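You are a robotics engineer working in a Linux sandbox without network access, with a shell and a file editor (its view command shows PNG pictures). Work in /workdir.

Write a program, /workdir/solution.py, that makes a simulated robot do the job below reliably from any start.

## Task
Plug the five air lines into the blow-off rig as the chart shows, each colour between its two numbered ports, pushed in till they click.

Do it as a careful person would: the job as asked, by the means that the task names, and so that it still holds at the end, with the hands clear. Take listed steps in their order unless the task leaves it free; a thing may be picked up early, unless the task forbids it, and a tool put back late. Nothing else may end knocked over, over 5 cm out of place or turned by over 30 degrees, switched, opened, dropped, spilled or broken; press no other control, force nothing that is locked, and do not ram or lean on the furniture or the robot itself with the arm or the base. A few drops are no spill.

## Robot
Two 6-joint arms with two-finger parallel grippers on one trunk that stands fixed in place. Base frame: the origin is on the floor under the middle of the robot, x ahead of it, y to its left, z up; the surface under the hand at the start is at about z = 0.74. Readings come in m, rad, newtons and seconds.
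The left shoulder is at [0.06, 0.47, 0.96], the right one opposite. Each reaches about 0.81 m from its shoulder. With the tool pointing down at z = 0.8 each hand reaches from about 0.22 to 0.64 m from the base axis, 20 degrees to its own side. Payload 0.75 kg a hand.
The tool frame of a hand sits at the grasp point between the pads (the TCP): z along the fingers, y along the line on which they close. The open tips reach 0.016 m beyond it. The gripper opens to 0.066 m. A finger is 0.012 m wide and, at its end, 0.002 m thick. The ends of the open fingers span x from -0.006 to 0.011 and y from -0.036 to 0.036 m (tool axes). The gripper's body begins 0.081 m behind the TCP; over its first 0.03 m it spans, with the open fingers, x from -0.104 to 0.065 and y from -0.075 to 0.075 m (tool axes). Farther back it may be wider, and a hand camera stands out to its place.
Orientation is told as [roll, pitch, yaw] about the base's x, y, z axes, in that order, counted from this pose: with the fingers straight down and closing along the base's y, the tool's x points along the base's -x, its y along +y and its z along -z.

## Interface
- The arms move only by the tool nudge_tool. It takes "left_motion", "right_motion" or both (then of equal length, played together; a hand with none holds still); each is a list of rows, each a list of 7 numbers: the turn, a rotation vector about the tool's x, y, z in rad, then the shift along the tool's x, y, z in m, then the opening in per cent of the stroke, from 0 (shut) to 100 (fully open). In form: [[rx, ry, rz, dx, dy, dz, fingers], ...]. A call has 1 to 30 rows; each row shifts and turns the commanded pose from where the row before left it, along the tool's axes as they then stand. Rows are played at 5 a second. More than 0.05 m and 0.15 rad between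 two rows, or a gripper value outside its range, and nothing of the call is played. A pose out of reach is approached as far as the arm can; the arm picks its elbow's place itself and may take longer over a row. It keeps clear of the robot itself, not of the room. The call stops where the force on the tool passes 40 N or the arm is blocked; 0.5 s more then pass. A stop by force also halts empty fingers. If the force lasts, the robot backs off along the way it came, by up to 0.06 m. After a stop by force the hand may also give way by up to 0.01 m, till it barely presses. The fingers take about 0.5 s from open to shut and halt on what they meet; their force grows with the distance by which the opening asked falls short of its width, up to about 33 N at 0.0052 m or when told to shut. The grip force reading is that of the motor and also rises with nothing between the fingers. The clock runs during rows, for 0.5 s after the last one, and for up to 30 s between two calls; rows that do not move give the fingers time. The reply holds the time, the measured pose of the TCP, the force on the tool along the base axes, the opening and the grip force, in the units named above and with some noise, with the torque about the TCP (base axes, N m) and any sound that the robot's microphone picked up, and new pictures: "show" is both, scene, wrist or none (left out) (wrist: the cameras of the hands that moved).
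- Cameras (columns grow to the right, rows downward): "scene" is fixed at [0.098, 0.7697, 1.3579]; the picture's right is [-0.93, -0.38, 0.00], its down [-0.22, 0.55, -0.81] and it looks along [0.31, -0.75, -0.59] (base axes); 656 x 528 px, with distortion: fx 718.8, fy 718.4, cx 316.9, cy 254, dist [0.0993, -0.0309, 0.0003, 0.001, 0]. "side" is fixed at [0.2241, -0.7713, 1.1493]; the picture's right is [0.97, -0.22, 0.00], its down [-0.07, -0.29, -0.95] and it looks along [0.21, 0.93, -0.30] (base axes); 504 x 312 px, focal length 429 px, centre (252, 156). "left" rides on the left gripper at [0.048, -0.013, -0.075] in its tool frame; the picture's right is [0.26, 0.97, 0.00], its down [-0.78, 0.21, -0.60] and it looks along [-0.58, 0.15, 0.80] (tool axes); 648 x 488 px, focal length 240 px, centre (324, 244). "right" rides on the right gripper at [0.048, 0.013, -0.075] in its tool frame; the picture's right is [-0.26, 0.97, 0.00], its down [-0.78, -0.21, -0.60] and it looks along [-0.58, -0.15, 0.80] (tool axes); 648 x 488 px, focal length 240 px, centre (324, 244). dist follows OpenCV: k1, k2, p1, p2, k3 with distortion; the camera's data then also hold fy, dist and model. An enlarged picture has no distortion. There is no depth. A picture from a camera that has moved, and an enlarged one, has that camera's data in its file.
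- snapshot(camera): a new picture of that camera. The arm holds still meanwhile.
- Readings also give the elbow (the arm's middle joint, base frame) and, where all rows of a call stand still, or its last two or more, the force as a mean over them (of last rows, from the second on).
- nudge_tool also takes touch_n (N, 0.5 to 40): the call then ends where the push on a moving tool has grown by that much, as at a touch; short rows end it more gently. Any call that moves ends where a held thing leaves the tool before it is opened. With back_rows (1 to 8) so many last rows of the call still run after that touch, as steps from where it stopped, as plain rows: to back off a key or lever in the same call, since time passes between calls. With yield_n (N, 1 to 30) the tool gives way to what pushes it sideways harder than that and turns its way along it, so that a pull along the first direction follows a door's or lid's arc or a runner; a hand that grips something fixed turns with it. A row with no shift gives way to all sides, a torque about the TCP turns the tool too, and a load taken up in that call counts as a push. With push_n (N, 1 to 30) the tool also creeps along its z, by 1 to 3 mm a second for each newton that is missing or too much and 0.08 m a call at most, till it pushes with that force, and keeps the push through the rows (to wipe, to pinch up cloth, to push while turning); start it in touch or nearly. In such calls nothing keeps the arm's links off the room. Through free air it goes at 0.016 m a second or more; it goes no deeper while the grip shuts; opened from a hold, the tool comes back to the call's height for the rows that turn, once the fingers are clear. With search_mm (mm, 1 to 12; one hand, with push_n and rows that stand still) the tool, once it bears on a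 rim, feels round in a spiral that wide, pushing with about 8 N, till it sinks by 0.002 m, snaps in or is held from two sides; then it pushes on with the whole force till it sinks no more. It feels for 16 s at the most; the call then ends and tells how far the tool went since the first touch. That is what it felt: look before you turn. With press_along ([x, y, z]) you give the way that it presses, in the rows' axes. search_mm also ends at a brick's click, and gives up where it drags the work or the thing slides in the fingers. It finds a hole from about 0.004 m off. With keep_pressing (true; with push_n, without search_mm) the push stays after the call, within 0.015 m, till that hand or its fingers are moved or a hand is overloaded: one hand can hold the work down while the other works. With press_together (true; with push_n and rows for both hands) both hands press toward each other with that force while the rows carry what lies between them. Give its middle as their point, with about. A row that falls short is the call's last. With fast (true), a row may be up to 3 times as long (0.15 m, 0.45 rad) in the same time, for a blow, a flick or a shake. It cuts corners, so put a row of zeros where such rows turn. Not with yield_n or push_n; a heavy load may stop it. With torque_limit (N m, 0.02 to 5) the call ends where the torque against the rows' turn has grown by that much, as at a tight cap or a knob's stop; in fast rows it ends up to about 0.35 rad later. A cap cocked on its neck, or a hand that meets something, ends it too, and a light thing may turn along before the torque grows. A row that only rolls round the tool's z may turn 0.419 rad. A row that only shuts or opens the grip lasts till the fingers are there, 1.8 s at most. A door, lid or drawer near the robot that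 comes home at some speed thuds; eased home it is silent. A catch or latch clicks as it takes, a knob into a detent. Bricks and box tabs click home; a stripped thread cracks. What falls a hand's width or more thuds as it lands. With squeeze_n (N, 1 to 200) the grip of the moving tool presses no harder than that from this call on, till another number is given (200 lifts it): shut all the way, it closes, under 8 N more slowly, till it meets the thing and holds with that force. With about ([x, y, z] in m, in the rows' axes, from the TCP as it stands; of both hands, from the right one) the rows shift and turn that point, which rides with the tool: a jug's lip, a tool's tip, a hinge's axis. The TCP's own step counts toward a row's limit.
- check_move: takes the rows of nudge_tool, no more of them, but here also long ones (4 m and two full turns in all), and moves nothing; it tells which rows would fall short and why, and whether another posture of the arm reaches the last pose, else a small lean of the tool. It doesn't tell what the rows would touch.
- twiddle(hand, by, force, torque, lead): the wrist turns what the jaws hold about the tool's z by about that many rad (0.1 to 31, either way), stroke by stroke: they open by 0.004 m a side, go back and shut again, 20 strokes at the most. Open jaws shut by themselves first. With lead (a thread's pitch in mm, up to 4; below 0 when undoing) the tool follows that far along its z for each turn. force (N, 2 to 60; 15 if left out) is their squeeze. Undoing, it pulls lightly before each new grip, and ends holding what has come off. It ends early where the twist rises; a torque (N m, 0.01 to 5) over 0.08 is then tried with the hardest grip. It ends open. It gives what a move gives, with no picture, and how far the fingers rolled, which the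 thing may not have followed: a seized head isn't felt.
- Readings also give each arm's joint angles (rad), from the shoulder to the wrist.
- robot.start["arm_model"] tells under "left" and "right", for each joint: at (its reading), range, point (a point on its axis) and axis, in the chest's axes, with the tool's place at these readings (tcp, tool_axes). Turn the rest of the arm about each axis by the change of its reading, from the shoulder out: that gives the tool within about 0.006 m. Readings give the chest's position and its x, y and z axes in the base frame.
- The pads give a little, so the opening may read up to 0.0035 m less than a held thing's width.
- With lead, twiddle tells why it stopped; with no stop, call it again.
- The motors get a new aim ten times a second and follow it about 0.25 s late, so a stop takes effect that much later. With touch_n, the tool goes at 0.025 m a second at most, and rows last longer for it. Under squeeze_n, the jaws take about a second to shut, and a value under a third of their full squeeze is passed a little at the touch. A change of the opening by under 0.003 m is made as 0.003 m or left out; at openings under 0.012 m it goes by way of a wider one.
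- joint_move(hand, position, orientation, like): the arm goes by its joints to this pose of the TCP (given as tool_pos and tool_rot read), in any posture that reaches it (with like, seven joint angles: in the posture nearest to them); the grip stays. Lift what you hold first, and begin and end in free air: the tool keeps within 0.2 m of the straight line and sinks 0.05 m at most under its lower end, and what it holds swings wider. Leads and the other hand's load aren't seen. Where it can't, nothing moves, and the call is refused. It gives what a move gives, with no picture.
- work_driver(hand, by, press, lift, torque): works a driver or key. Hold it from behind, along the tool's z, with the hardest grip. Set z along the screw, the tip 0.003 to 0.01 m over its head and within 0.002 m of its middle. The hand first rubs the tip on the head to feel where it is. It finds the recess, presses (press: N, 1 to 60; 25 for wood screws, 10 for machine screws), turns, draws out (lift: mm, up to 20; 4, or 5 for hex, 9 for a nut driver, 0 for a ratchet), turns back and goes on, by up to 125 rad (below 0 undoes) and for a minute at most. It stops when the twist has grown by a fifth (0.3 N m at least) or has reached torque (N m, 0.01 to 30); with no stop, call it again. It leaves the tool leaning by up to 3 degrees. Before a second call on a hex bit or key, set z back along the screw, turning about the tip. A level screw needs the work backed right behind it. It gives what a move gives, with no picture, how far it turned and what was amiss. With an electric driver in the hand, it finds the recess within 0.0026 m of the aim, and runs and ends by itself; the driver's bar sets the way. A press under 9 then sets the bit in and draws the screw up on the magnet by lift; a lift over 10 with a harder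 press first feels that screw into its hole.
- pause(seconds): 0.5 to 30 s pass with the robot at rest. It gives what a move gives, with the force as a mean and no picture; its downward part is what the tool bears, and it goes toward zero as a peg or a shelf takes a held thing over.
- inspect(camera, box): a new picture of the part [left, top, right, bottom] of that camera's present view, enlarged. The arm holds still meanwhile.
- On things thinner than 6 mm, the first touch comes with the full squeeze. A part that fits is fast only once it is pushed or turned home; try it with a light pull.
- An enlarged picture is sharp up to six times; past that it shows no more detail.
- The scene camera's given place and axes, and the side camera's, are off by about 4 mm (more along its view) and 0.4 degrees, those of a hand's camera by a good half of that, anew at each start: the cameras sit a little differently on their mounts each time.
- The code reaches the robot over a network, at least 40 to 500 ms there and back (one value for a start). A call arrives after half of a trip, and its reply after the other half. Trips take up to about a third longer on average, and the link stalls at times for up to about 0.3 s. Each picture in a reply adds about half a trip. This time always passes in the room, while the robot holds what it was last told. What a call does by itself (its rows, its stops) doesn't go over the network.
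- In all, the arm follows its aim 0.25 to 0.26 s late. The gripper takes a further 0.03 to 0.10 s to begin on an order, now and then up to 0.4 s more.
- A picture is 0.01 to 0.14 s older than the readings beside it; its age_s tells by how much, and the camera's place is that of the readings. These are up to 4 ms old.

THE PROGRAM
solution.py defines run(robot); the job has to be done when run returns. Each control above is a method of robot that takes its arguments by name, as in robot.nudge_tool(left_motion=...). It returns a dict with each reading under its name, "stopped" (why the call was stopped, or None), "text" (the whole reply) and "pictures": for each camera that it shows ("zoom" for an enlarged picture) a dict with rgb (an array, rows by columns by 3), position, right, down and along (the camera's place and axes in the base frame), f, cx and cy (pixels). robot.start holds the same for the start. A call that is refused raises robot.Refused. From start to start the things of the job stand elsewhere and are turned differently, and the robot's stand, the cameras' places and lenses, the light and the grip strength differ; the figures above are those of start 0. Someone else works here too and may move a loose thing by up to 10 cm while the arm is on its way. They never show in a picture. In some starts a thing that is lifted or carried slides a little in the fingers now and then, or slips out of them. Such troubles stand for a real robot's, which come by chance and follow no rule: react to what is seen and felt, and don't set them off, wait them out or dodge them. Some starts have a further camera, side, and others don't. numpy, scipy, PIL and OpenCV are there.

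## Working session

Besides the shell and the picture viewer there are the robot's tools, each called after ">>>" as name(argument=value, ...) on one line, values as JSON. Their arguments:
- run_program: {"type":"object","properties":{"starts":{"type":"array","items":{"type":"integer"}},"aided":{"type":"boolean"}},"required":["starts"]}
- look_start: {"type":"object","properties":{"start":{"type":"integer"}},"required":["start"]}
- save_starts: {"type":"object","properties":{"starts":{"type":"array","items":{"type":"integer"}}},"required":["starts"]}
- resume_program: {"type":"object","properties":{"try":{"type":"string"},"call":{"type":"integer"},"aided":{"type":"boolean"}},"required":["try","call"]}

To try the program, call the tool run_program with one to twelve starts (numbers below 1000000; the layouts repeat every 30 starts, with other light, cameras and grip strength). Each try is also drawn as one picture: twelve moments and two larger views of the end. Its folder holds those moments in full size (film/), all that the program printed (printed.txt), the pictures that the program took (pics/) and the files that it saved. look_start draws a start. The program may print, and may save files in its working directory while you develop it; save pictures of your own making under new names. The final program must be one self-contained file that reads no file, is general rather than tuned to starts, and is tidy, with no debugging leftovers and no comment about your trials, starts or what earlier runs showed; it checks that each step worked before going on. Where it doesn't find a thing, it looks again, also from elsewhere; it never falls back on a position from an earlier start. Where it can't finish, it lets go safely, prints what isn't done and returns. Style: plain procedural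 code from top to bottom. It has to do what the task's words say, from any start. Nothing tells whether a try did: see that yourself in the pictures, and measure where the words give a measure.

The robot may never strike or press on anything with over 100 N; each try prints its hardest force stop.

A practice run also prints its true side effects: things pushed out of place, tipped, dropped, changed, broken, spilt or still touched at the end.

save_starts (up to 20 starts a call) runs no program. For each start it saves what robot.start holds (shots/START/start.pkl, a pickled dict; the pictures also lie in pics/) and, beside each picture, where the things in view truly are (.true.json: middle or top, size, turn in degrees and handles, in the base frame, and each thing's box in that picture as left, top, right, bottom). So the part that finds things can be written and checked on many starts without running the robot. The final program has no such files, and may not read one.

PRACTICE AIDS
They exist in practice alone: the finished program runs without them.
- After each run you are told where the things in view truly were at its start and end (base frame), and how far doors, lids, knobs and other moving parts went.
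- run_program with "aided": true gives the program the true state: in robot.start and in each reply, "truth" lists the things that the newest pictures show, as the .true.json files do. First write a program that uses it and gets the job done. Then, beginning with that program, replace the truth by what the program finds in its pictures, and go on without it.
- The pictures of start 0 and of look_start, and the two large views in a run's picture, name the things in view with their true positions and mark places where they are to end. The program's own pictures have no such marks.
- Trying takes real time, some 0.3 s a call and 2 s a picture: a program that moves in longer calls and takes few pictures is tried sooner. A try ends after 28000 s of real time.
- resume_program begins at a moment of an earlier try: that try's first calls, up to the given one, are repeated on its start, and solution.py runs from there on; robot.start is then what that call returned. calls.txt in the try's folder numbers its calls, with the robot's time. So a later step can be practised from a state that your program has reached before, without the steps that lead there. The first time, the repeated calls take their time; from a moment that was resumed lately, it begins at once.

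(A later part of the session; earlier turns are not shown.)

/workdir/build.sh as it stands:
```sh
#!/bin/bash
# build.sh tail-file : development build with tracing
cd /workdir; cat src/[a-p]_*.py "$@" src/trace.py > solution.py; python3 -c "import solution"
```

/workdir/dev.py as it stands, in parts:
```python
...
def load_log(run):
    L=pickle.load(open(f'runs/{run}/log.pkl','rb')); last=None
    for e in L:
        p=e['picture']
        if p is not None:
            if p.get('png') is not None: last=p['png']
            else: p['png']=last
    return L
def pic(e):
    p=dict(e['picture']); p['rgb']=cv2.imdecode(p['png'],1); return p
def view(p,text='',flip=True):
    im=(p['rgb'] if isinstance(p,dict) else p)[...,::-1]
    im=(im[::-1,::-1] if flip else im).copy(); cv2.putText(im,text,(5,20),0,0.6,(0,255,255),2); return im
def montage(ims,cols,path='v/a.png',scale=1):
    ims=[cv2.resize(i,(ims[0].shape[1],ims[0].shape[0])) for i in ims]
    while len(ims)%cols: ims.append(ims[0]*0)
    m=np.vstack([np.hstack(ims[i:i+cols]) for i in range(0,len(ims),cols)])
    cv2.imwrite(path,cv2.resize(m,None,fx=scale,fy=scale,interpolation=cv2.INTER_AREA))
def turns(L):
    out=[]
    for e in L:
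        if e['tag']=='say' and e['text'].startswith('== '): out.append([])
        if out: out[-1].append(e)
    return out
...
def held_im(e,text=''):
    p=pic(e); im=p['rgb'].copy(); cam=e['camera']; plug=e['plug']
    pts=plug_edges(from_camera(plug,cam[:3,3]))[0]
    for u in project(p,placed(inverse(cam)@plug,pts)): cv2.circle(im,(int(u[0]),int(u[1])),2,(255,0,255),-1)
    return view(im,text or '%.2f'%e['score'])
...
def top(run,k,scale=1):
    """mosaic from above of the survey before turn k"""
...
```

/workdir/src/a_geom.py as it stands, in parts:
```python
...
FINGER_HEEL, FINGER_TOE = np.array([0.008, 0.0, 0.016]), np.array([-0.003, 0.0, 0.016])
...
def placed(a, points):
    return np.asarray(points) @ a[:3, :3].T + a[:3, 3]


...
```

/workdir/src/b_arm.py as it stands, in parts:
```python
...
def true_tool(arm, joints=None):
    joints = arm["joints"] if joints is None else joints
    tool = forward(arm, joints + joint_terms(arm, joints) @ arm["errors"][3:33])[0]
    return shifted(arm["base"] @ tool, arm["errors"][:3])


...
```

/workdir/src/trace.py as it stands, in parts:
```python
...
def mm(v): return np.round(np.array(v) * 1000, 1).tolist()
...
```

```bash
cd /workdir && cat src/h_hand.py src/m_main.py src/trace.py
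```

```text
# ---------------------------------------------------------------- looking about

def snapshot(robot, arm):
    return robot.snapshot(camera=arm["hand"])["pictures"][arm["hand"]]


def across(arm, distance):
    """The y that lies so far to the arm's side of the robot's middle."""
    return arm["base"][1, 3] + arm["side"] * distance


def fly(robot, arm, tool):
    """Go to a pose with the hand empty and open: up and back, across, and down."""
    here = true_tool(arm)
    way = [tool]
    if np.linalg.norm((here - tool)[:2, 3]) > 0.03:
        way = [shifted(end, [min(-0.04 - end[0, 3], 0), 0, max(0.05 - end[2, 3], 0)])
               for end in (here, tool)] + way
    if not travel(robot, arm, way, 100, 0.04):
        raise Trouble("the %s hand was stopped on its way" % arm["hand"])


def lookout(arm, distance=0.3, x=-0.155, z=0.2):
    return hand_pose([x, across(arm, distance), z], 10, -10 * arm["side"])


def calibrate(robot, arm):
    """Learn an arm's errors by looking at the rig from several poses."""
    views = ((-0.12, 0.10, 0.05, 33, 0, -8), (-0.08, 0.03, 0.04, 25, -10, -15),
             (-0.12, 0.16, 0.06, 15, 20, 0), (-0.08, 0.24, 0.04, 22, -15, 0))
    seen, fingers = 0, False
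    for x, y, z, tilt, yaw, roll in views * 2:
        view = hand_pose([x, across(arm, y), z], tilt, arm["side"] * yaw, arm["side"] * roll)
        travel(robot, arm, [view], 100, 0.04)
        picture = snapshot(robot, arm)
        fingers = fingers or locate_fingers(arm, picture)
        seen += locate_camera(arm, picture, search=seen < 2)[1]
        if seen == len(views):
            return
    raise Trouble("the %s hand does not see the rig" % arm["hand"])


def look_around(robot, arm):
    """A picture from the hand, the true place of its camera, and the paints in it."""
    picture = snapshot(robot, arm)
    camera = locate_camera(arm, picture)[0]
    return picture, camera, wide_paints(arm, picture, camera)


def survey(robot, arms, done):
    """Look over the bench, from more places while a plug is missing. The first arm may be anywhere,
    the second is at its lookout, where both end. Gives each open port's plug and each colour's
    cells on the map."""
    first, second = arms
    colours = [colour for colour, ports in CHART.items() if not done.issuperset(ports)]
    rounds = (((first, 0.06, -0.155, 0.2), (first, 0.3, -0.155, 0.2), (second, 0.3, -0.155, 0.2)),
              ((second, 0.06, -0.13, 0.11), (second, 0.2, -0.13, 0.11)),
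              ((first, 0.06, -0.13, 0.11), (first, 0.2, -0.13, 0.11)),
              ((second, 0.06, -0.25, 0.2), (second, 0.36, -0.2, 0.2)),
              ((first, 0.06, -0.25, 0.2), (first, 0.36, -0.2, 0.2)))
    plugs, painted = [], []
    for views in rounds:
        for arm, *place in views:
            go_to(robot, arm, lookout(arm, *place))
            picture, camera, shades = look_around(robot, arm)
            found = find_plugs(picture, camera, shades, colours)
            trace("survey", arm, picture, camera=camera, found=found, truth=TRUTH[-1])
            plugs = distinct(plugs + found)
            painted.append(painted_cells(picture, camera, shades))
        go_to(robot, arm, lookout(arm))
        if all(sum(plug["colour"] == colour and plug["score"] > 0.36 for plug in plugs)
               >= len(set(CHART[colour]) - done) for colour in colours):
            break
        say("look again", [(p["colour"], round(p["score"], 2)) for p in plugs])
    clutter = {colour: np.concatenate([cells[colour] for cells in painted]) for colour in CHART}
    return share_out(plugs, done), clutter


def go_to(robot, arm, tool):
    if np.linalg.norm((true_tool(arm) - tool)[:3, 3]) > 0.02:
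        fly(robot, arm, tool)


# ---------------------------------------------------------------- handling one plug

def plug_box(plug):
    return placed(plug, [[x, y, z] for x in (-0.028, 0.03) for y in (-0.012, 0.012) for z in (-0.01, 0.01)])


def port_box(port):
    return np.array([[0, PORT_Y[port] + y, z] for y in (-0.03, 0.03) for z in (-0.04, 0.035)])


def look_at_held(robot, arm, colour, held, port=None):
    """Measure how the plug sits in the hand and, before a port, where the hand is."""
    points = plug_box(true_tool(arm) @ held)
    if port:
        points = np.r_[points, port_box(port)]
    picture = close_look(robot, arm, points)
    if port:
        locate_camera(arm, picture)
    score, new = fit_held(arm, picture, held, colour)
    trace("held", arm, picture, camera=true_seat(arm), plug=new, score=score, before=held, port=port, colour=colour)
    say(" held", round(score, 2), mm(change_to(held, new)[:3]), deg(change_to(held, new)[3:]), [(int(e["count"]), round(float(e["share"]), 2), mm(e["change"][:3])) for e in LOG[-2:-1] if e["tag"] == "rig"], "tip", mm(placed(true_tool(arm) @ new, X * PLUG_TIP) - [0, PORT_Y.get(port, 0), 0]), deg((true_tool(arm) @ new)[1:3, 0]))
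    if score < 0.15:
        raise Trouble("the plug sits badly in the hand")
    return new


def looks_home(robot, arm, port):
    """Whether a close look from above shows the right plug all the way in a port."""
    picture = close_look(robot, arm, np.r_[plug_box(in_port(port, CATCH_DEPTH)), port_box(port)])
    camera = locate_camera(arm, picture)[0]
    score, depth = fit_in_port(arm, picture, camera, port)
    trace("port", arm, picture, camera=camera, score=score, depth=depth, port=port)
    say(" port", port, round(score, 2), mm(depth))
    return score > 0.2 and depth > HOME_DEPTH - 0.0015


def behind(tool, back, up):
    """A pose drawn back along the hand's forward line and raised."""
    return shifted(tool, back * np.cross(Z, tool[:3, 1]) + up * Z)


def lower(robot, arm, tool):
    """Bring the fingertips down to where this pose has them."""
    goal = placed(tool, FINGER_HEEL)
    for steps in (3, 1, 1):
        glide(robot, arm, FINGER_HEEL, goal, steps)
        if np.linalg.norm(placed(true_tool(arm), FINGER_HEEL) - goal) < 0.002:
            break


def pinch(robot, arm, grasp, opening):
    """Take what lies at a grasp. The fingers come shut and open just over it, which parts the hoses
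    that lie there. Gives the width of what they hold."""
    set_grip(robot, arm, 8)
    travel(robot, arm, [behind(grasp, 0.012, 0.028), behind(grasp, 0, 0.02)], stride=0.015, onward=-Z)
    glide(robot, arm, FINGER_HEEL, placed(grasp, FINGER_HEEL) + 0.0175 * Z, 1)
    say(" over", mm(change_to(grasp, true_tool(arm))[:3]))
    set_grip(robot, arm, opening)
    lower(robot, arm, grasp)
    say(" at grasp", mm(change_to(grasp, true_tool(arm))[:3]), deg(change_to(grasp, true_tool(arm))[3:]), arm["reply"][arm["hand"] + "_wrist_force"])
    return set_grip(robot, arm, 0)


def sight_plug(robot, arm, colour, plug, tilt, skew):
    """Go over a lying plug and find it afresh from close by."""
    for _ in range(2):
        fly(robot, arm, behind(grasp_pose(plug, tilt, skew), 0.03, 0.055))
        picture, camera, shades = look_around(robot, arm)
        found = find_plugs(picture, camera, shades, [colour], plug)
        trace("lying", arm, picture, camera=camera, found=found, colour=colour, before=plug, truth=TRUTH[-1])
        found = [(np.linalg.norm((one["pose"] - plug)[:2, 3]), one["pose"]) for one in found
                 if one["pose"][:3, 0] @ plug[:3, 0] > 0.7]
        say(" lying", [(mm(change_to(plug, p)[:3]), deg(change_to(plug, p)[3:])) for _, p in found])
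        miss, plug = min(found, key=lambda one: one[0], default=(np.inf, plug))
        if miss < 0.015:
            return plug
        if miss > 0.04:
            break
    raise Trouble("the plug is not where it was seen")


def pick(robot, arm, colour, plug, tilt, skew, done):
    """Take a lying plug by its coloured hexagon. It is drawn back from under any hose that lies
    across it before it is lifted. Gives its pose in the hand."""
    plug = sight_plug(robot, arm, colour, plug, tilt, skew)
    grasp = grasp_pose(plug, tilt, skew)
    if room(grasp, done) < 0:
        raise Trouble("the fingers have no room at the plug")
    width = pinch(robot, arm, grasp, AJAR + abs(skew) / 4)
    say(" width", width, arm["reply"][arm["hand"] + "_grip_force"])
    if not 0.0105 < width < 0.0175:
        trace("missed", arm, snapshot(robot, arm))
        raise Trouble("the fingers missed the plug")
    tool = true_tool(arm)
    held = inverse(tool) @ moved(plug, np.r_[0, 0, 0, np.radians(skew) * Z])
    held[1, 3] = 0
    back = shifted(behind(tool, 0.04, 0.006), X * min(-0.05 - plug[0, 3], 0))
    clear = behind(back, -0.02, 0.006)
    if not travel(robot, arm, [back, clear, shifted(clear, 0.045 * Z)]):
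        raise Trouble("the plug slipped while it was lifted")
    return look_at_held(robot, arm, colour, held)


def tug(robot, arm, colour, hose, spot, tilt, skew):
    """Pull a plug into the open: take its hose at one place and drag that to a spot."""
    fly(robot, arm, behind(grasp_pose(hose, tilt, skew, 0), 0.03, 0.055))
    picture, camera, shades = look_around(robot, arm)
    trace("hose", arm, picture, camera=camera, hose=hose)
    offsets = (painted_cells(picture, camera, shades)[colour] - hose[:2, 3]) @ hose[:2, :2]
    aside = offsets[(np.abs(offsets) < [0.006, 0.015]).all(1), 1]
    if len(aside) < 3:
        raise Trouble("the hose is not where it was seen")
    width = pinch(robot, arm, grasp_pose(hose @ pose(np.median(aside) * Y), tilt, skew, 0.005), AJAR - 5)
    say(" hose", mm(np.median(aside)), width)
    if not 0.0015 < width < 0.009:
        raise Trouble("the fingers missed the hose")
    travel(robot, arm, [shifted(grasp_pose(spot, tilt), 0.008 * Z)], stride=0.015)
    let_go(robot, arm)


def ease_off(robot, arm, onward=np.zeros(3)):
    """Take the load off the joints, and lead them for the way that the hand goes next."""
    easy = leading(arm, arm["joints"], straight(arm, onward))
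    send(robot, arm, line_between(forward(arm, arm["aim"])[0], forward(arm, easy)[0], 0.015))


def let_go(robot, arm):
    """Open the fingers a little and draw them out along their length."""
    ease_off(robot, arm)
    set_grip(robot, arm, AJAR + 5)
    tool = true_tool(arm)
    travel(robot, arm, [shifted(tool, -0.02 * tool[:3, 2]), shifted(tool, 0.03 * Z - 0.03 * tool[:3, 2])])


def lay_down(robot, arm, held, spot):
    tool = carrying_pose(held, spot)
    tool = shifted(tool, Z * max(BENCH + 0.001 - placed(tool, FINGER_HEEL)[2], 0.001))
    if not travel(robot, arm, [shifted(tool, 0.055 * Z), shifted(tool, 0.015 * Z)]):
        raise Trouble("the plug slipped while it was carried")
    lower(robot, arm, tool)
    let_go(robot, arm)


def tip_offset(arm, held, port):
    """Where the plug's tip is from the middle of the port's mouth."""
    return placed(true_tool(arm) @ held, X * PLUG_TIP) - [0, PORT_Y[port], 0]


def line_up(robot, arm, held, port):
    """Bring the tip just before the port, looking on the way. Gives the plug's pose in the hand."""
    for depth, height in ((-0.05, 0.025), (-0.035, 0.0), (-0.035, 0.0)):
        cost, roll = best_roll(arm, held, port)
        if not np.isfinite(cost):
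            raise Trouble("the port is out of reach as the plug sits")
        way = [shifted(carrying_pose(held, in_port(port, depth, roll)), height * Z),
               carrying_pose(held, in_port(port, -0.022, roll))]
        if not travel(robot, arm, way, onward=X):
            raise Trouble("the plug slipped while it was carried")
        say(" roll", roll, round(cost, 2), np.round(arm["joints"], 2).tolist())
        held = look_at_held(robot, arm, COLOUR[port], held, port)
        if np.linalg.norm((true_tool(arm) @ held)[1:3, 0]) < 0.07:
            break
    else:
        raise Trouble("the plug does not point into the port")
    for depth in (-0.01, -0.003):
        if not glide(robot, arm, placed(held, X * PLUG_TIP), np.array([depth, PORT_Y[port], 0]), 2):
            raise Trouble("the plug slipped before the port")
        held = look_at_held(robot, arm, COLOUR[port], held, port)
    return held


def press(robot, arm, held, port, force):
    """Push harder by so many newtons, and steer the plug back on the port's axis. The soft joints
    need their aims changed by the shift and by what the force bends them."""
    aside = tip_offset(arm, held, port) * [0, 1, 1]
    turn, rates = arm["base"][:3, :3].T, forward(arm, arm["joints"])[1]
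    shift, force = turn @ (0.0003 * force * X - 0.7 * aside), turn @ (force * X - 800 * aside)
    change = np.linalg.solve(rates, np.r_[shift, 0, 0, 0]) + rates[:3].T @ force / STIFFNESS
    way = line_between(forward(arm, arm["aim"])[0], forward(arm, arm["aim"] + change)[0], 0.04)
    return send(robot, arm, way, rest=2, loaded=True)


def feed_in(robot, arm, held, port):
    """Feed a held plug into its port as far as the catch, and leave it there."""
    for _ in range(2):
        held = line_up(robot, arm, held, port)
        show(arm, held, port, "start")
        for depth in (0.001, 0.004):
            slide(robot, arm, (X * depth - tip_offset(arm, held, port)) * [1, 0.7, 0.7], loaded=True, rest=2)
            show(arm, held, port, "in")
        for _ in range(5):
            moving = press(robot, arm, held, port, 2.5)
            show(arm, held, port, "feed")
            if not moving or tip_offset(arm, held, port)[0] > CATCH_DEPTH - 0.0005:
                break
        if tip_offset(arm, held, port)[0] > 0.005:
            return let_go(robot, arm)
        say("NOENTRY", port)
        ease_off(robot, arm, -X)
        glide(robot, arm, placed(held, X * PLUG_TIP), np.array([-0.012, PORT_Y[port], 0]), 5)
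        held = look_at_held(robot, arm, COLOUR[port], held, port)
    raise Trouble("the plug did not go into its port")


def get_behind(robot, arm, held, port):
    """Bring the fingers down astride the hose of the plug in a port, and up to its hexagon. Tells
    whether they got there."""
    roll, tip = best_roll(arm, held, port)[1], placed(held, X * PLUG_TIP)
    way = [shifted(carrying_pose(held, in_port(port, -0.028, roll)), 0.025 * Z),
           shifted(carrying_pose(held, in_port(port, -0.01, roll)), 0.002 * Z)]
    if not travel(robot, arm, way, AJAR + 10, onward=X):
        raise Trouble("the hand was stopped behind the plug")
    show(arm, held, port, "back")
    locate_camera(arm, close_look(robot, arm, np.r_[plug_box(in_port(port, CATCH_DEPTH)), port_box(port)]))
    glide(robot, arm, tip, np.array([0.001, PORT_Y[port], 0]), 3)
    show(arm, held, port, "near")
    if np.linalg.norm(tip_offset(arm, held, port)[1:]) > 0.003:
        return False
    set_grip(robot, arm, ASTRIDE)
    return glide(robot, arm, tip, np.array([CATCH_DEPTH - 0.001, PORT_Y[port], 0]), 2)


def push_home(robot, arm, port):
    """Push on the back of the plug's hexagon, harder and harder, till it clicks or stands firm at
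    its full depth. Held in the grip it would bind in the port or slide. Tells whether there is a
    plug in the port."""
    for tilt, step in ((14, 3), (22, 3), (12, 4), (18, 5)):
        held, clicked, depth = pushing_hold(tilt), False, 0
        for _ in range(30 // step * get_behind(robot, arm, held, port)):
            moving = press(robot, arm, held, port, step)
            show(arm, held, port, "push%d" % (step * (_ + 1)))
            clicked, depth = "snap" in arm["reply"]["text"], max(depth, tip_offset(arm, held, port)[0])
            if clicked or not moving or depth > HOME_DEPTH + 0.005:
                break
        let_go(robot, arm)
        if clicked or depth > HOME_DEPTH - 0.001:
            return clicked or depth < HOME_DEPTH + 0.005
        say("NOCLICK", port)
    return True


def empty_hand(robot, arm):
    """After a mishap, put down on the bench whatever the hand still holds, and rise."""
    tool = true_tool(arm)
    if arm["grip"] == 0 and arm["reply"][arm["hand"] + "_grip_width"] > 0.002:
        height = placed(tool, FINGER_HEEL)[2] - BENCH
        if height > 0.02:
            back = shifted(tool, X * min(-0.1 - tool[0, 3], 0))
            travel(robot, arm, [back, shifted(back, Z * (0.01 - height))])
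    let_go(robot, arm)


# ---------------------------------------------------------------- the job

def find_rig(robot):
    """The rig's pose in the base frame, from the fixed cameras."""
    pictures = [robot.start["pictures"][name] for name in ("scene", "side") if name in robot.start["pictures"]]
    rig, score = search_rig(pictures)
    say(rig[:3, 3], score)
    trace("base", rig=rig)
    return rig


def get_ready(robot, arms):
    """Find the rig, learn both arms' errors and leave them at their lookouts."""
    rig = find_rig(robot)
    for arm in arms:
        arm["base"] = inverse(rig)
        take_readings(arm, robot.start)
        arm["aim"] = arm["joints"]
    for arm in arms:
        fly(robot, arm, lookout(arm))
    for arm in arms:
        calibrate(robot, arm)
        fly(robot, arm, lookout(arm))
        arm["strains"] = port_strains(arm)


def make_move(robot, move, plug, done):
    arm, port, tilt, skew = (move[key] for key in ("arm", "port", "tilt", "skew"))
    if move["kind"] == "tug":
        tug(robot, arm, COLOUR[port], move["hose"], move["spot"], tilt, skew)
        return
    held = pick(robot, arm, COLOUR[port], plug, tilt, skew, done)
    if move["kind"] == "lay":
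        lay_down(robot, arm, held, move["spot"])
        return
    feed_in(robot, arm, held, port)
    done.add(port)
    if not push_home(robot, arm, port):
        done.remove(port)
        raise Trouble("the plug did not stay in its port")


def plug_all(robot, arms, done, tries):
    """Look, plan and move till all ports are filled or no plug can be taken."""
    while len(done) < len(PORT_Y) and sum(tries.values()) < 40:
        shares, clutter = survey(robot, arms, done)
        move = next_move(arms, shares, done, clutter, tries)
        say("" if move else "TROUBLE no move", {k: mm(p[:2, 3]) + [int(heading(p))] for k, p in shares.items()})
        if move is None:
            break
        arms.sort(key=lambda arm: arm is not move["arm"])
        trace_turn(arms, shares, done, clutter, tries, move)
        try:
            make_move(robot, move, shares[move["port"]], done)
        except Trouble as trouble:
            say("TROUBLE", TURN[0], move["port"], trouble)
            empty_hand(robot, move["arm"])
        tries[move["port"]] += move["port"] not in done
    go_to(robot, arms[0], lookout(arms[0]))


def check_ports(robot, arms, done):
    """Look at each filled port from above, and push again on any plug that is not plainly home.
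    Tells whether none had to be pushed."""
    untouched = True
    for group in ((1, 2), (3, 4, 5), (6, 7), (8, 9), (10,)):
        y = np.mean([PORT_Y[port] for port in group])
        arm = min(arms, key=lambda arm: sum(arm["strains"][20, port] for port in group))
        other = arms[arms[0] is arm]
        go_to(robot, other, lookout(other))
        go_to(robot, arm, lookout(arm, arm["side"] * (y - arm["base"][1, 3]), -0.1, 0.11))
        for port in [port for port in group if port in done and not looks_home(robot, arm, port)]:
            untouched = False
            fly(robot, arm, shifted(carrying_pose(pushing_hold(14), in_port(port, -0.028)), 0.04 * Z))
            if not push_home(robot, arm, port):
                done.remove(port)
    for arm in arms:
        go_to(robot, arm, lookout(arm))
    return untouched


def job(robot):
    arms = [new_arm(robot.start, hand) for hand in ("left", "right")]
    done, tries = set(), dict.fromkeys(PORT_Y, 0)
    get_ready(robot, arms)
    finish(robot, arms, done, tries)


def finish(robot, arms, done, tries):
    for _ in range(3):
        plug_all(robot, arms, done, tries)
        say("== check")
        check_ports(robot, arms, done)
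        if len(done) == len(PORT_Y):
            break
    say("END", sorted(set(PORT_Y) - done), "t", arms[0]["reply"]["time"])

import pickle, time
np.set_printoptions(precision=4, suppress=True, linewidth=170)
LOG = []
def trace(tag, arm=None, picture=None, **info):
    if picture is not None:
        picture = {k: v for k, v in picture.items() if k != "rgb"} | {"png": cv2.imencode(".png", picture["rgb"])[1] if not LOG or not any(e["picture"] is not None and e["picture"].get("id") is picture["rgb"] for e in LOG[-8:]) else None, "id": picture["rgb"]}
    if arm is not None:
        arm = {k: (v.copy() if isinstance(v, np.ndarray) else v) for k, v in arm.items() if k not in ("lens", "reply")} | {"text": arm["reply"]["text"], "time": arm["reply"].get("time")}
        if tag == "send": arm = {k: arm[k] for k in ("hand", "joints", "aim", "text", "time", "grip")}
    LOG.append(dict(tag=tag, arm=arm, picture=picture, **info))
    for e in LOG[-10:-9]:
        if e["picture"]: e["picture"].pop("id", None)
def dump():
    for e in LOG:
        if e["picture"]: e["picture"].pop("id", None)
    pickle.dump(LOG, open("log.pkl", "wb"))
def mm(v): return np.round(np.array(v) * 1000, 1).tolist()
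def deg(v): return np.round(np.degrees(v), 1).tolist()
SAID = []
def say(*a): SAID.append(" ".join(map(str, a))); trace("say", text=SAID[-1])
import copy
TRUTH, CALLS = [None], [0]
def show(arm, held, port, tag):
    r, h = arm["reply"], arm["hand"]
    say("  ", tag, mm(tip_offset(arm, held, port)), deg((true_tool(arm) @ held)[1:3, 0]), r.get(h + "_mean force") or r[h + "_wrist_force"], r[h + "_moment"], mm(arm["aim"] - arm["joints"]), (r["stopped"] or "")[:70], [l for l in r["text"].split("\n") if l.startswith("heard")])
class Watch:
    def __init__(self, robot): self.robot = robot; self.start = robot.start; self.Refused = robot.Refused
    def __getattr__(self, name):
        def call(**k):
            r = getattr(self.robot, name)(**k); CALLS[0] += 1
            if r.get("truth"): TRUTH[0] = [t for t in r["truth"] if t["name"].endswith("plug")]
            if r.get("stopped"): say("  STOP", name, r["stopped"][:150])
            return r
        return call
def run(robot):
    try: job(Watch(robot))
    finally:
        dump()
        open("say.txt", "w").write("\n".join(SAID))
        print("; ".join(l[:70] for l in SAID if l.startswith(("TROUBLE", "NOCLICK", "NOENTRY", "END"))))
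TURN = [-1]
def trace_turn(arms, shares, done, clutter, tries, move):
    TURN[0] += 1; port = move["port"]; spot = move.get("spot")
    say("==", TURN[0], COLOUR[port], port, move["arm"]["hand"], move["kind"], move["tilt"], move["skew"], mm(shares[port][:3, 3]), int(heading(shares[port])), "to %s" % (mm(spot[:2, 3]) + [int(heading(spot))]) if spot is not None else "", "cost %.1f" % move["cost"], "t", move["arm"]["reply"]["time"], "call", CALLS[0])
    trace("turn", arms=copy.deepcopy([{k: v for k, v in a.items() if k not in ("lens", "reply")} for a in arms]), shares=shares, done=set(done), clutter=clutter, tries=dict(tries), call=CALLS[0], move=dict(move, arm=move["arm"]["hand"]))
```

```bash
cd /workdir && cat dev.py summ.py res.sh resume_tail.py; python3 summ.py 028_start10
```

```text
from solution import *
import solution as S
def load_log(run):
    L=pickle.load(open(f'runs/{run}/log.pkl','rb')); last=None
    for e in L:
        p=e['picture']
        if p is not None:
            if p.get('png') is not None: last=p['png']
            else: p['png']=last
    return L
def pic(e):
    p=dict(e['picture']); p['rgb']=cv2.imdecode(p['png'],1); return p
def view(p,text='',flip=True):
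    im=(p['rgb'] if isinstance(p,dict) else p)[...,::-1]
    im=(im[::-1,::-1] if flip else im).copy(); cv2.putText(im,text,(5,20),0,0.6,(0,255,255),2); return im
def montage(ims,cols,path='v/a.png',scale=1):
    ims=[cv2.resize(i,(ims[0].shape[1],ims[0].shape[0])) for i in ims]
    while len(ims)%cols: ims.append(ims[0]*0)
    m=np.vstack([np.hstack(ims[i:i+cols]) for i in range(0,len(ims),cols)])
    cv2.imwrite(path,cv2.resize(m,None,fx=scale,fy=scale,interpolation=cv2.INTER_AREA))
def turns(L):
    out=[]
    for e in L:
        if e['tag']=='say' and e['text'].startswith('== '): out.append([])
        if out: out[-1].append(e)
    return out
def ortho(p,camera,z=BENCH+0.008,xs=(0.01,-0.27),ys=(0.42,-0.42),step=0.001):
    x,y=np.meshgrid(np.arange(xs[0],xs[1],-step),np.arange(ys[0],ys[1],-step),indexing='ij')
    px=project(p,from_camera(camera,np.dstack([x,y,x*0+z])))
    return cv2.remap(p['rgb'],px.astype(np.float32),None,cv2.INTER_LINEAR)
def true_rig(rig):
    return pose([0.5435 if rig[0,3]>0.52 else 0.4935, round((rig[1,3]-0.008)/0.05)*0.05+0.008, BENCH_IN_BASE-BENCH])
def true_plugs(truth,rig):
    return [(t['name'].split()[0],inverse(true_rig(rig))@pose(t['centre'],euler('z',t['yaw']-90))@pose(-0.0015*X)) for t in truth if t['name'].endswith('plug')]
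PAL=np.array([[0,200,0],[30,90,255],[255,230,0],[255,0,0],[255,255,255]],np.float32)
def paint_im(l):
    im=np.clip(np.nan_to_num(l[...,:5])@PAL,0,255); im[np.isnan(l[...,0])]=70; return im.astype(np.uint8)
def held_im(e,text=''):
    p=pic(e); im=p['rgb'].copy(); cam=e['camera']; plug=e['plug']
    pts=plug_edges(from_camera(plug,cam[:3,3]))[0]
    for u in project(p,placed(inverse(cam)@plug,pts)): cv2.circle(im,(int(u[0]),int(u[1])),2,(255,0,255),-1)
    return view(im,text or '%.2f'%e['score'])
def turn_views(run,which,tags=('lying','held','missed','port')):
    T=turns(load_log(run)); ims=[]
    for k in which:
        for e in T[k]:
            if e['tag'] in tags:
                ims.append(held_im(e,'%d held %.2f'%(k,e['score'])) if e['tag']=='held' else view(pic(e),'%d %s'%(k,e['tag'])))
    return ims
def top(run,k,scale=1):
    """mosaic from above of the survey before turn k"""
    L=load_log(run); n=-1; S=[]
    for e in L:
        if e['tag']=='survey': S.append(e)
        if e['tag']=='say' and e['text'].startswith('== '):
            n+=1
            if n==k: break
            S=[]
    acc=0; w=0
    for e in S[:3]:
        p=pic(e); m=(~finger_mask(p,true_seat(e['arm']))).astype(np.float32)
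        o=ortho(p,e['camera']).astype(np.float32); mm_=ortho(dict(p,rgb=m),e['camera'])
        y=np.arange(0.42,-0.42,-0.001)[:o.shape[1]]; wt=(mm_>0.99)*np.exp(-np.abs(y-e['camera'][1,3])/0.012)[None]
        acc=acc+o*wt[...,None]; w=w+wt
    return view((acc/(w[...,None]+1e-30)).astype(np.uint8),'%s turn %d'%(run,k),flip=False)
import sys,re
for r in sys.argv[1:]:
    t=open(f'/workdir/runs/{r}/say.txt').read(); print(r)
    outs=[]
    for b in t.split('\n== ')[1:]:
        L=b.split('\n'); h=L[0].split(); out='check' if h[0]=='check' else f'{h[0]}:{h[2]}{h[3][0]}{h[5]}'+('/'+h[6] if h[6]!='0' else '')+(' '+h[4].upper() if h[4]!='plug' else '')
        prev=None; last=''
        for l in L[1:]:
            w=l.split()
            if not w: continue
            if w[0]=='port': out+=' P%s:%s/%s'%(w[1],w[2],w[3])
            elif w[0]=='feed': prev='f'+w[1][1:-1]
            elif w[0].startswith('push'):
                if 'snap' in l: out+=' +'+w[0][4:]
                last=w[0][4:]+'@'+w[1][1:-1]
            elif w[0]=='NOCLICK': out+=' NO('+last+')'; last=''
            elif w[0] in('STOP','NOENTRY'): out+=' '+w[0]
            elif w[0]=='TROUBLE': out+=' !'+' '.join(w[3:])[:34]
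            elif w[0]=='look': out+=' L'
            elif w[0]=='back' and prev: out+=' '+prev; prev=None
        outs.append(out)
    print('   '+' | '.join(outs))
#!/bin/bash
# res.sh RUN TURN [only]
cd /workdir; echo "dict(run='$1', turn=$2, only='$3')" > resume.txt; ./build.sh resume_tail.py; grep "^== $2 " runs/$1/say.txt


def job(robot):
    import glob, os
    cfg = eval(open("/workdir/resume.txt").read())
    e = [e for e in pickle.load(open("/workdir/runs/%s/log.pkl" % cfg["run"], "rb")) if e["tag"] == "turn"][cfg["turn"]]
    arms, done, tries = e["arms"], e["done"], e["tries"]
    lens = pickle.load(open("/workdir/shots/0/start.pkl", "rb"))["pictures"]
    for arm in arms:
        arm["reply"], arm["lens"] = robot.start, lens[arm["hand"]]
        arm["strains"] = port_strains(arm)
    TURN[0] = cfg["turn"] - 1
    if cfg.get("only"):
        move = dict(e["move"], arm=arms[0])
        trace_turn(arms, e["shares"], done, e["clutter"], tries, move)
        make_move(robot, move, e["shares"][move["port"]], done)
    else:
        finish(robot, arms, done, tries)
028_start10
   0:6l25 f7.7 !the plug did not stay in its port L | 1:6l25 f9.0 STOP STOP NO(24@10.6) +15 L | 2:2r30/11 LAY STOP !the fingers missed the plug STOP L L | 3:2r40 LAY STOP STOP STOP STOP !the fingers missed the plug L L | 4:2r40 LAY STOP !the plug sits badly in the hand | 5:1l25 f7.9 +18 L | 6:3l30 f7.8 +18 L | 7:5r25 f5.9 +12 | 8:4r20 NOENTRY NOENTRY !the plug did not go into its port | 9:9r15 f8.0 +18 | 10:4l25/-11 f8.3 STOP NO(21@10.1) +24 L | 11:7r15 f7.6 +21 | 12:10r15 f7.5 !the plug did not stay in its port | 13:10r30/22 NOENTRY NOENTRY !the plug did not go into its port | 14:10r15 f7.2 !the plug did not stay in its port | 15:2r30 LAY | 16:8r20 f8.0 +15 | 17:10r25/22 !the fingers have no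 room at the pl | 18:2l15/-22 !the fingers missed the plug | 19:10r20/22 !the fingers have no room at the pl | 20:2r25 TUG !the fingers missed the hose | 21:10r25 TUG | 22:2l15/-11 f9.1 +18 | 23:10r15 f8.3 +21 | check P1:0.47/13.7 P2:0.54/14.4 P3:0.43/14.3 P4:0.39/13.2 P5:0.43/13.6 P6:0.02/12.2 P7:0.02/13.0 STOP STOP P8:0.08/12.2 P9:0.07/3.6 STOP STOP P10:0.07/13.5 STOP
```

```bash
cd /workdir && sed -n 1,75p runs/028_start10/say.txt | cut -c1-200
```

```text
[ 0.54   -0.084   0.7793] 144.79991613427796
 {2: [-130.7, 233.8, -25], 6: [-151.5, 190.1, -25], 1: [-79.0, 126.6, 14], 3: [-50.5, 85.3, 27], 5: [-93.1, -23.5, -4], 9: [-81.8, -35.2, -4], 4: [-99.7, -98.0, -33], 8: [-136.5, -128.2, -31], 7: [-13
== 0 green 6 left plug 25 0 [-151.5, 190.1, -32.5] -25  cost 1.4 t 57.5 call 27
 lying [([20.7, 43.5, -0.3], [0.2, 0.6, -0.8]), ([0.1, 0.3, -1.0], [-1.0, 0.9, -0.8])]
 over [0.6, -0.0, 18.5]
 at grasp [0.8, -0.1, 0.3] [0.4, -0.0, 0.1] [-5.0, 8.6, 5.1]
 width 0.015 32.9
 held 0.6 [-1.7, 0.5, 0.8] [-1.0, -1.7, 0.7] [] tip [-144.8, 185.4, 25.0] [-25.7, 1.6]
 roll -32 1.41 [0.86, 0.99, 1.01, 0.04, 0.51, 0.97]
 held 0.51 [-0.2, -0.1, 0.1] [-0.3, -0.2, 0.3] [(68, 0.6, [-0.3, 0.4, 0.1])] tip [-20.2, -0.1, 3.3] [0.1, 0.3]
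 held 0.51 [0.1, -0.1, -0.3] [0.1, 0.5, -0.3] [(64, 0.7, [-0.0, 0.2, 0.2])] tip [-9.1, -0.0, -0.9] [0.2, -0.3]
 held 0.44 [-0.2, 0.1, 0.5] [-0.0, -0.4, 0.3] [(60, 0.59, [-0.1, 0.0, -0.1])] tip [-3.3, 0.4, -0.8] [0.1, 0.1]
   start [-3.3, 0.4, -0.8] [0.1, 0.1] [-15.8, 16.9, 3.1] [-0.19, -0.25, -0.01] [-2.0, 1.4, 6.5, 4.2, -5.4, -4.7]  []
   in [1.4, 0.1, -0.4] [0.1, 0.1] [-16.81, 17.12, 3.72] [-0.14, -0.31, 0.02] [-1.8, -0.5, 9.9, 4.0, -6.8, -4.4]  []
   in [3.7, -0.2, -0.9] [0.2, -0.0] [-16.94, 17.13, 3.7] [-0.11, -0.21, 0.04] [-2.7, -4.0, 16.1, 6.0, -13.0, -8.0]  []
   feed [4.5, -0.1, -0.9] [0.1, 0.1] [-10.37, 7.96, 2.34] [0.2, 0.34, -0.06] [-12.0, -9.5, 16.7, 4.0, -16.7, -6.1]  []
   feed [4.9, -0.2, -0.8] [0.1, 0.1] [-6.64, 1.4, 0.46] [0.22, 0.45, -0.06] [-21.7, -13.5, 14.5, 0.9, -18.1, -7.1]  []
   feed [5.8, -0.1, -0.4] [0.1, 0.1] [-10.36, 2.32, -0.67] [0.22, 0.5, -0.11] [-30.1, -15.9, 9.2, -7.1, -14.5, -3.7]  []
   feed [6.8, -0.2, -0.0] [-0.2, 0.1] [-29.33, 18.49, -0.23] [-0.19, -0.13, -0.15] [-37.9, -20.6, 14.5, -15.7, -23.6, 4.5]  []
   feed [7.7, 0.0, 0.4] [-0.2, -0.0] [-20.89, 5.97, -1.3] [0.11, 0.46, -0.16] [-46.2, -21.0, 13.7, -23.7, -27.0, 7.4]  []
   back [-7.2, 1.0, 8.3] [-0.0, 0.5] [-16.7, 16.1, 3.1] [-0.09, -0.27, 0.07] [-0.0, 12.0, -6.5, 3.9, -0.0, -1.2]  []
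   near [-0.2, -0.1, -0.0] [-0.1, 0.4] [-17.3, 16.5, 4.2] [-0.04, -0.21, 0.06] [-3.5, 12.0, -10.0, 1.9, 2.7, -1.2]  []
   push3 [15.8, 6.7, 1.0] [0.6, 0.6] [-3.3, 3.2, 3.67] [-0.01, 0.18, -0.02] [-1.6, 11.6, -4.0, -1.7, -3.7, 0.8]  []
   push6 [15.5, 1.1, 2.5] [0.7, 0.7] [-17.69, 18.07, 3.53] [-0.15, -0.12, 0.08] [2.9, 18.1, -19.7, -3.3, -0.0, 3.8]  []
   push9 [19.1, 1.8, 0.8] [0.8, 1.2] [-3.85, 3.14, 3.54] [0.14, 0.29, -0.08] [-1.6, 24.9, -29.0, -7.5, 13.4, 9.2]  []
TROUBLE 0 6 the plug did not stay in its port
look again [('yellow', np.float64(0.82)), ('red', np.float64(0.74)), ('red', np.float64(0.73)), ('red', np.float64(0.72)), ('green', np.float64(0.69)), ('yellow', np.float64(0.67)), ('yellow', np.floa
 {2: [-125.5, 231.4, 52], 6: [-115.6, 225.4, 51], 1: [-78.9, 126.9, 15], 3: [-50.7, 85.3, 26], 5: [-74.4, 17.1, -9], 9: [-93.4, -23.3, -5], 4: [-111.5, -87.1, -31], 8: [-136.8, -127.4, -31], 7: [-141.
== 1 green 6 left plug 25 0 [-115.6, 225.4, -33.6] 51  cost 1.3 t 140.5 call 84
 lying [([-9.7, 6.4, -0.1], [1.9, 0.8, 0.7])]
 over [0.9, 0.1, 16.5]
 at grasp [1.5, -0.7, -1.1] [-0.3, -0.5, 0.0] [-9.3, 13.2, 4.3]
 width 0.015 32.8
 held 0.57 [-1.4, 0.4, -0.4] [-0.4, -1.9, 1.3] [] tip [-117.5, 235.3, 22.3] [44.8, 2.5]
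 roll -32 1.48 [0.86, 0.99, 1.0, 0.04, 0.52, 0.98]
 held 0.5 [-0.2, 0.1, 0.5] [-0.5, -0.6, 0.1] [(64, 0.54, [-0.2, -0.2, 0.3])] tip [-17.8, 0.8, 5.3] [0.6, 0.9]
 held 0.48 [-0.1, 0.0, 0.2] [0.1, -0.4, -0.2] [(61, 0.55, [0.2, 0.2, -0.1])] tip [-9.6, 0.1, 0.1] [0.9, 1.2]
 held 0.41 [0.2, -0.0, -0.3] [-0.1, 0.5, 0.1] [(56, 0.62, [0.2, -0.0, -0.1])] tip [-2.8, -0.4, -0.1] [0.7, 0.8]
   start [-2.8, -0.4, -0.1] [0.7, 0.8] [-17.0, 16.9, 4.0] [-0.17, -0.29, 0.01] [1.4, 10.0, -0.3, 4.0, -1.9, -4.2]  []
   in [1.0, 0.1, -0.3] [0.7, 0.7] [-17.08, 17.05, 3.59] [-0.17, -0.25, 0.03] [1.3, 9.4, 0.9, 5.1, -4.2, -4.5]  []
   in [3.0, -0.7, -1.0] [0.7, 0.7] [-17.8, 17.66, 3.6] [-0.19, -0.27, -0.01] [-1.1, 7.0, 3.2, 8.7, -5.6, -8.6]  []
   feed [4.4, -0.1, -0.8] [0.7, 0.5] [-19.61, 17.84, 1.96] [-0.25, -0.19, -0.04] [-9.9, -1.7, 13.0, 0.6, -18.7, -5.7]  []
   feed [4.8, -0.3, -0.6] [0.5, 0.4] [-22.75, 18.0, 1.02] [-0.25, -0.1, -0.09] [-18.9, -8.4, 19.2, -4.5, -30.7, -0.5]  []
   feed [5.6, -0.5, -0.7] [0.4, 0.5] [-20.56, 11.35, 0.66] [0.12, 0.12, -0.19] [-28.4, -11.8, 15.8, -10.3, -28.2, 3.6]  []
   feed [9.0, 0.5, 0.6] [0.7, 0.8] [-8.27, -3.72, -1.08] [0.16, 0.45, -0.13] [-34.8, -14.8, 12.8, -15.8, -18.8, 1.8]  []
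   back [-8.0, 0.9, 6.1] [0.4, 0.2] [-14.6, 14.3, 2.7] [-0.07, -0.18, 0.01] [-1.7, 12.0, -3.1, 6.8, -2.1, -9.0]  []
   near [0.4, -0.3, -0.6] [0.4, 0.0] [-17.7, 16.6, 3.6] [-0.19, -0.23, 0.11] [-3.4, 12.0, -8.0, 4.7, 0.9, -8.7]  []
   push3 [6.4, 0.5, -1.3] [-0.0, -0.2] [-18.88, 15.5, 3.89] [-0.02, -0.12, -0.01] [-12.8, 12.3, -9.2, -1.5, -4.1, -0.8]  []
   push6 [7.4, 0.1, -1.0] [0.0, -0.1] [-7.12, 0.7, 2.58] [0.22, 0.25, -0.17] [-21.9, 7.0, -14.4, -6.4, -3.3, 0.8]  []
   push9 [9.0, 0.5, -0.1] [0.2, 0.0] [-18.23, 8.91, 1.85] [-0.13, 0.13, -0.09] [-32.0, 2.4, -14.7, -4.8, -8.0, -4.1]  []
   push12 [9.9, -1.5, 4.1] [0.2, -0.1] [-29.85, 17.08, 3.36] [0.39, 0.38, -0.12] [-41.4, 3.3, -10.2, -13.7, -16.4, -5.2]  []
   push15 [10.9, -0.6, 1.7] [0.1, -0.1] [-25.46, 8.33, 7.45] [0.15, 0.57, -0.12] [-55.1, 12.5, -6.0, -23.6, -19.3, -3.2]  []
   push18 [11.1, -0.4, 1.3] [0.1, 0.0] [-28.29, 7.31, 10.31] [0.19, 0.39, -0.15] [-69.0, 18.6, -8.9, -25.0, -20.7, -7.5]  []
   push21 [11.3, -0.7, 1.1] [0.0, 0.0] [-29.77, 5.73, 11.96] [0.18, 0.58, -0.07] [-81.4, 22.1, -9.7, -31.3, -24.3, -6.8]  []
  STOP nudge_tool stopped in row 3 (left hand): the force on the tool passed its limit at 40 N (the readings are from after the stop); the commanded pose is now the mea
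   push24 [10.6, -0.5, 0.7] [0.1, -0.1] [-39.97, 14.05, 13.13] [-0.04, -0.12, 0.02] [0.0, 0.0, 0.0, 0.0, 0.0, 0.0] stopped in row 3 (left hand): the force on the tool passed its limit a []
  STOP nudge_tool stopped in row 2 (left hand): the held thing left the tool; the commanded pose is now the measured one
NOCLICK 6
   back [-12.3, 0.8, 7.2] [-0.0, 0.3] [-12.0, 13.6, 4.6] [0.19, 0.08, -0.03] [-6.3, 12.0, -10.0, 9.0, 6.0, -9.0]  []
   near [0.1, -0.8, 0.2] [0.1, 0.3] [-15.2, 15.2, 4.3] [-0.18, -0.23, 0.01] [-3.7, 10.8, -5.9, 1.1, 2.5, -2.3]  []
   push3 [10.2, 1.5, 0.2] [0.3, 0.2] [-10.3, 8.07, 3.25] [0.27, 0.1, -0.06] [-8.0, -0.1, 1.4, -8.3, -4.1, 3.9]  []
   push6 [10.7, 0.5, 1.2] [0.2, 0.2] [-21.47, 17.69, 3.74] [-0.21, -0.24, 0.01] [-14.7, 1.8, -3.5, -12.9, -8.2, 7.4]  []
   push9 [11.2, -1.6, -0.6] [0.3, -0.2] [-22.77, 16.03, 5.24] [0.18, 0.41, -0.05] [-25.2, -4.9, 11.4, -20.2, -21.4, 3.5]  []
   push12 [11.5, -1.8, -0.4] [0.3, 0.1] [-9.88, -2.74, 3.74] [0.19, 0.43, -0.05] [-42.3, -9.2, 11.5, -18.8, -19.5, -2.7]  []
   push15 [14.4, 0.0, 0.0] [-0.1, 0.6] [-14.78, -2.61, 2.21] [0.01, -0.09, -0.22] [-54.8, -13.7, 14.5, -19.8, -20.5, 6.7]  ['heard: snap']
look again [('yellow', np.float64(0.82)), ('red', np.float64(0.75)), ('red', np.float64(0.72)), ('red', np.float64(0.72)), ('yellow', np.float64(0.7)), ('yellow', np.float64(0.7)), ('yellow', np.float
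 {2: [-37.3, 13.9, -12], 1: [-79.0, 126.8, 14], 3: [-50.8, 85.3, 27], 5: [-81.9, 13.0, -10], 9: [-93.3, -23.2, -4], 4: [-137.0, -127.2, -31], 8: [-138.1, -137.9, -31], 7: [-141.3, -196.2, 23], 10: [-1
== 2 green 2 right lay 30 11 [-37.3, 13.9, -32.6] -12 to [-150.0, 144.0, 31] cost 1.4 t 300.5 call 160
 lying [([1.4, 10.0, -0.4], [-1.2, -0.8, 1.6])]
 over [-2.7, 3.0, 19.2]
  STOP nudge_tool stopped in row 3 (right hand): the force on the tool passed its limit at 40 N (the readings are from after the stop); the commanded pose is now the me
 at grasp [0.7, 4.2, 8.5] [1.4, -1.5, 0.3] [-11.8, -2.9, 23.5]
 width 0.0 24.8
TROUBLE 2 2 the fingers missed the plug
  STOP nudge_tool stopped in row 1 (right hand): the force on the tool passed its limit at 42 N (the readings are from after the stop); the commanded pose is now the me
```

```bash
cd /workdir && cat > t40.py <<'E'
from dev import *
import sys
run=sys.argv[1]; k=int(sys.argv[2]); a=int(sys.argv[3]) if len(sys.argv)>3 else 0
L=load_log(run); T=turns(L)
arm=None; 
for i,e in enumerate(T[k]):
    if e['tag'] in('rig',) and e['arm']: arm=e['arm']
    if i<a: continue
    if e['tag']=='say': print(i,'SAY',e['text'][:110])
    elif e['tag']=='send' and arm is not None and arm['hand']==e['arm']['hand']:
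        A=dict(arm,joints=e['arm']['joints']); t=true_tool(A); aim=true_tool(A,e['arm']['aim'])
        import re
        tx=e['arm']['text']
        f=re.search(arm['hand']+r'_wrist_force: (.*)',tx); w=re.search(arm['hand']+r'_grip_width: (.*)',tx)
        print(i,'send',e['rows'],'toe',mm(placed(t,FINGER_TOE)),'aim',mm(placed(aim,FINGER_TOE)),'grip',e['arm']['grip'],w and w.group(1),f and f.group(1),[l for l in tx.split('\n') if l.startswith('heard')],(e['stopped'] or '')[:40])
E
python3 t40.py 028_start10 0 45 | head -50
```

```text
45 SAY    feed [5.8, -0.1, -0.4] [0.1, 0.1] [-10.36, 2.32, -0.67] [0.22, 0.5, -0.11] [-30.1, -15.9, 9.2, -7.1, -14.5,
46 send 3 toe [-15.8, 31.0, -0.3] aim [7.9, 48.2, 11.5] grip 0.0 0.015 [-30.2, 18.9, 0.9] [] 
47 SAY    feed [6.8, -0.2, -0.0] [-0.2, 0.1] [-29.33, 18.49, -0.23] [-0.19, -0.13, -0.15] [-37.9, -20.6, 14.5, -15.7,
48 send 3 toe [-15.0, 31.3, 0.2] aim [14.1, 52.7, 13.0] grip 0.0 0.015 [-18.7, 4.0, -1.4] [] 
49 SAY    feed [7.7, 0.0, 0.4] [-0.2, -0.0] [-20.89, 5.97, -1.3] [0.11, 0.46, -0.16] [-46.2, -21.0, 13.7, -23.7, -27.
50 send 4 toe [-14.9, 32.1, 0.4] aim [-14.0, 30.2, 6.4] grip 0.0 0.015 [-13.2, 13.5, -1.2] [] 
51 send 3 toe [-15.7, 32.4, -0.9] aim [-14.0, 30.2, 6.4] grip 38.0 0.0248 [-11.8, 11.9, -0.4] [] 
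52 send 5 toe [-26.4, 46.7, 44.6] aim [-25.5, 45.3, 61.4] grip 38.0 0.0248 [16.2, -18.9, -5.1] [] 
53 send 6 toe [-48.4, 31.9, 6.2] aim [-48.9, 31.7, 0.7] grip 43.0 0.0279 [-16.7, 16.1, 3.1] [] 
54 SAY    back [-7.2, 1.0, 8.3] [-0.0, 0.5] [-16.7, 16.1, 3.1] [-0.09, -0.27, 0.07] [-0.0, 12.0, -6.5, 3.9, -0.0, -1.
56 send 2 toe [-47.1, 30.6, 2.9] aim [-46.2, 31.4, -2.2] grip 43.0 0.0279 [-16.2, 16.5, 3.4] [] 
57 send 2 toe [-42.9, 31.4, 1.9] aim [-42.2, 32.3, -2.9] grip 43.0 0.0279 [-16.2, 16.8, 3.6] [] 
58 send 2 toe [-41.3, 30.8, -2.1] aim [-39.6, 32.0, -6.7] grip 43.0 0.0279 [-17.3, 16.5, 4.2] [] 
59 SAY    near [-0.2, -0.1, -0.0] [-0.1, 0.4] [-17.3, 16.5, 4.2] [-0.04, -0.21, 0.06] [-3.5, 12.0, -10.0, 1.9, 2.7, -
60 send 3 toe [-40.3, 31.2, -2.2] aim [-39.6, 32.0, -6.7] grip 14.0 0.0099 [-17.1, 15.7, 5.0] [] 
61 send 2 toe [-37.7, 31.2, -1.5] aim [-36.5, 31.9, -6.5] grip 14.0 0.0099 [-17.3, 17.4, 2.9] [] 
62 send 2 toe [-34.8, 30.0, -1.3] aim [-32.9, 31.6, -6.9] grip 14.0 0.0099 [-18.7, 17.0, 3.8] [] 
63 send 3 toe [-25.3, 37.1, -1.3] aim [-24.4, 38.5, -7.4] grip 14.0 0.0099 [-4.4, 4.0, 3.7] [] 
64 SAY    push3 [15.8, 6.7, 1.0] [0.6, 0.6] [-3.3, 3.2, 3.67] [-0.01, 0.18, -0.02] [-1.6, 11.6, -4.0, -1.7, -3.7, 0.8
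65 send 3 toe [-25.6, 31.5, 0.2] aim [-25.5, 29.2, -4.6] grip 14.0 0.0099 [-17.0, 18.0, 3.2] [] 
66 SAY    push6 [15.5, 1.1, 2.5] [0.7, 0.7] [-17.69, 18.07, 3.53] [-0.15, -0.12, 0.08] [2.9, 18.1, -19.7, -3.3, -0.0,
67 send 3 toe [-22.0, 32.1, -1.9] aim [-20.5, 32.8, -9.4] grip 14.0 0.0099 [1.3, -0.7, 3.9] [] 
68 SAY    push9 [19.1, 1.8, 0.8] [0.8, 1.2] [-3.85, 3.14, 3.54] [0.14, 0.29, -0.08] [-1.6, 24.9, -29.0, -7.5, 13.4, 9
69 send 2 toe [-22.5, 32.2, -2.7] aim [-20.8, 31.1, 4.2] grip 14.0 0.0099 [12.5, -13.0, -0.8] [] 
70 send 3 toe [-23.0, 32.6, -4.0] aim [-20.8, 31.1, 4.2] grip 38.0 0.0248 [-11.1, 9.8, -0.1] [] 
71 send 5 toe [-31.9, 50.6, 44.1] aim [-30.3, 49.2, 60.9] grip 38.0 0.0248 [16.2, -15.4, -5.4] [] 
72 SAY TROUBLE 0 6 the plug did not stay in its port
73 send 2 toe [-31.7, 51.0, 43.4] aim [-31.1, 49.9, 50.0] grip 38.0 0.0248 [6.9, -8.3, -0.8] [] 
74 send 3 toe [-31.7, 51.1, 43.5] aim [-31.1, 49.9, 50.0] grip 38.0 0.0248 [7.2, -7.1, -0.9] [] 
75 send 5 toe [-38.0, 64.6, 101.7] aim [-36.3, 65.3, 117.4] grip 38.0 0.0248 [16.0, -15.5, -2.4] [] 
76 send 10 toe [-147.0, 144.3, 175.3] aim [-149.1, 142.7, 189.4] grip 100.0 0.066 [6.5, -8.8, -3.3] [] 
79 send 9 toe [-150.2, 380.7, 183.4] aim [-150.1, 382.7, 187.7] grip 100.0 0.066 [10.9, -6.9, 1.2] [] 
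84 SAY look again [('yellow', np.float64(0.82)), ('red', np.float64(0.74)), ('red', np.float64(0.73)), ('red', np.flo
85 send 10 toe [-122.0, 24.5, 99.5] aim [-123.4, 26.5, 99.4] grip 100.0 0.066 [-11.3, -15.9, -1.7] [] 
88 send 7 toe [-124.3, -114.9, 88.7] aim [-124.2, -114.9, 98.3] grip 100.0 0.066 [12.8, 11.0, -2.2] [] 
91 send 7 toe [-143.5, -211.6, 182.8] aim [-147.1, -214.4, 187.9] grip 100.0 0.066 [13.1, 8.1, -0.3] [] 
92 SAY  {2: [-125.5, 231.4, 52], 6: [-115.6, 225.4, 51], 1: [-78.9, 126.9, 15], 3: [-50.7, 85.3, 26], 5: [-74.4, 17.1
```

```bash
cd /workdir && cat > t41.py <<'E'
from dev import *
L=load_log('028_start10'); T=turns(L); ims=[]
for k in (0,12,14):
    es=[e for e in T[k] if e['tag'] in('rig',)]
    hs=[e for e in T[k] if e['tag'] in('held',)]
    ims.append(held_im(hs[-1],'%d held'%k))
    i=max(i for i,e in enumerate(T[k]) if e['tag']=='held')
    e=[e for e in T[k][i:] if e['tag']=='rig'][0]
    ims.append(view(pic(e),'%d behind'%k))
montage(ims,2,scale=0.7)
montage([top('028_start10',k) for k in (0,1,2,3,4,5)],2,'v/b.png')
E
python3 t41.py
```

```text
(no output)
```

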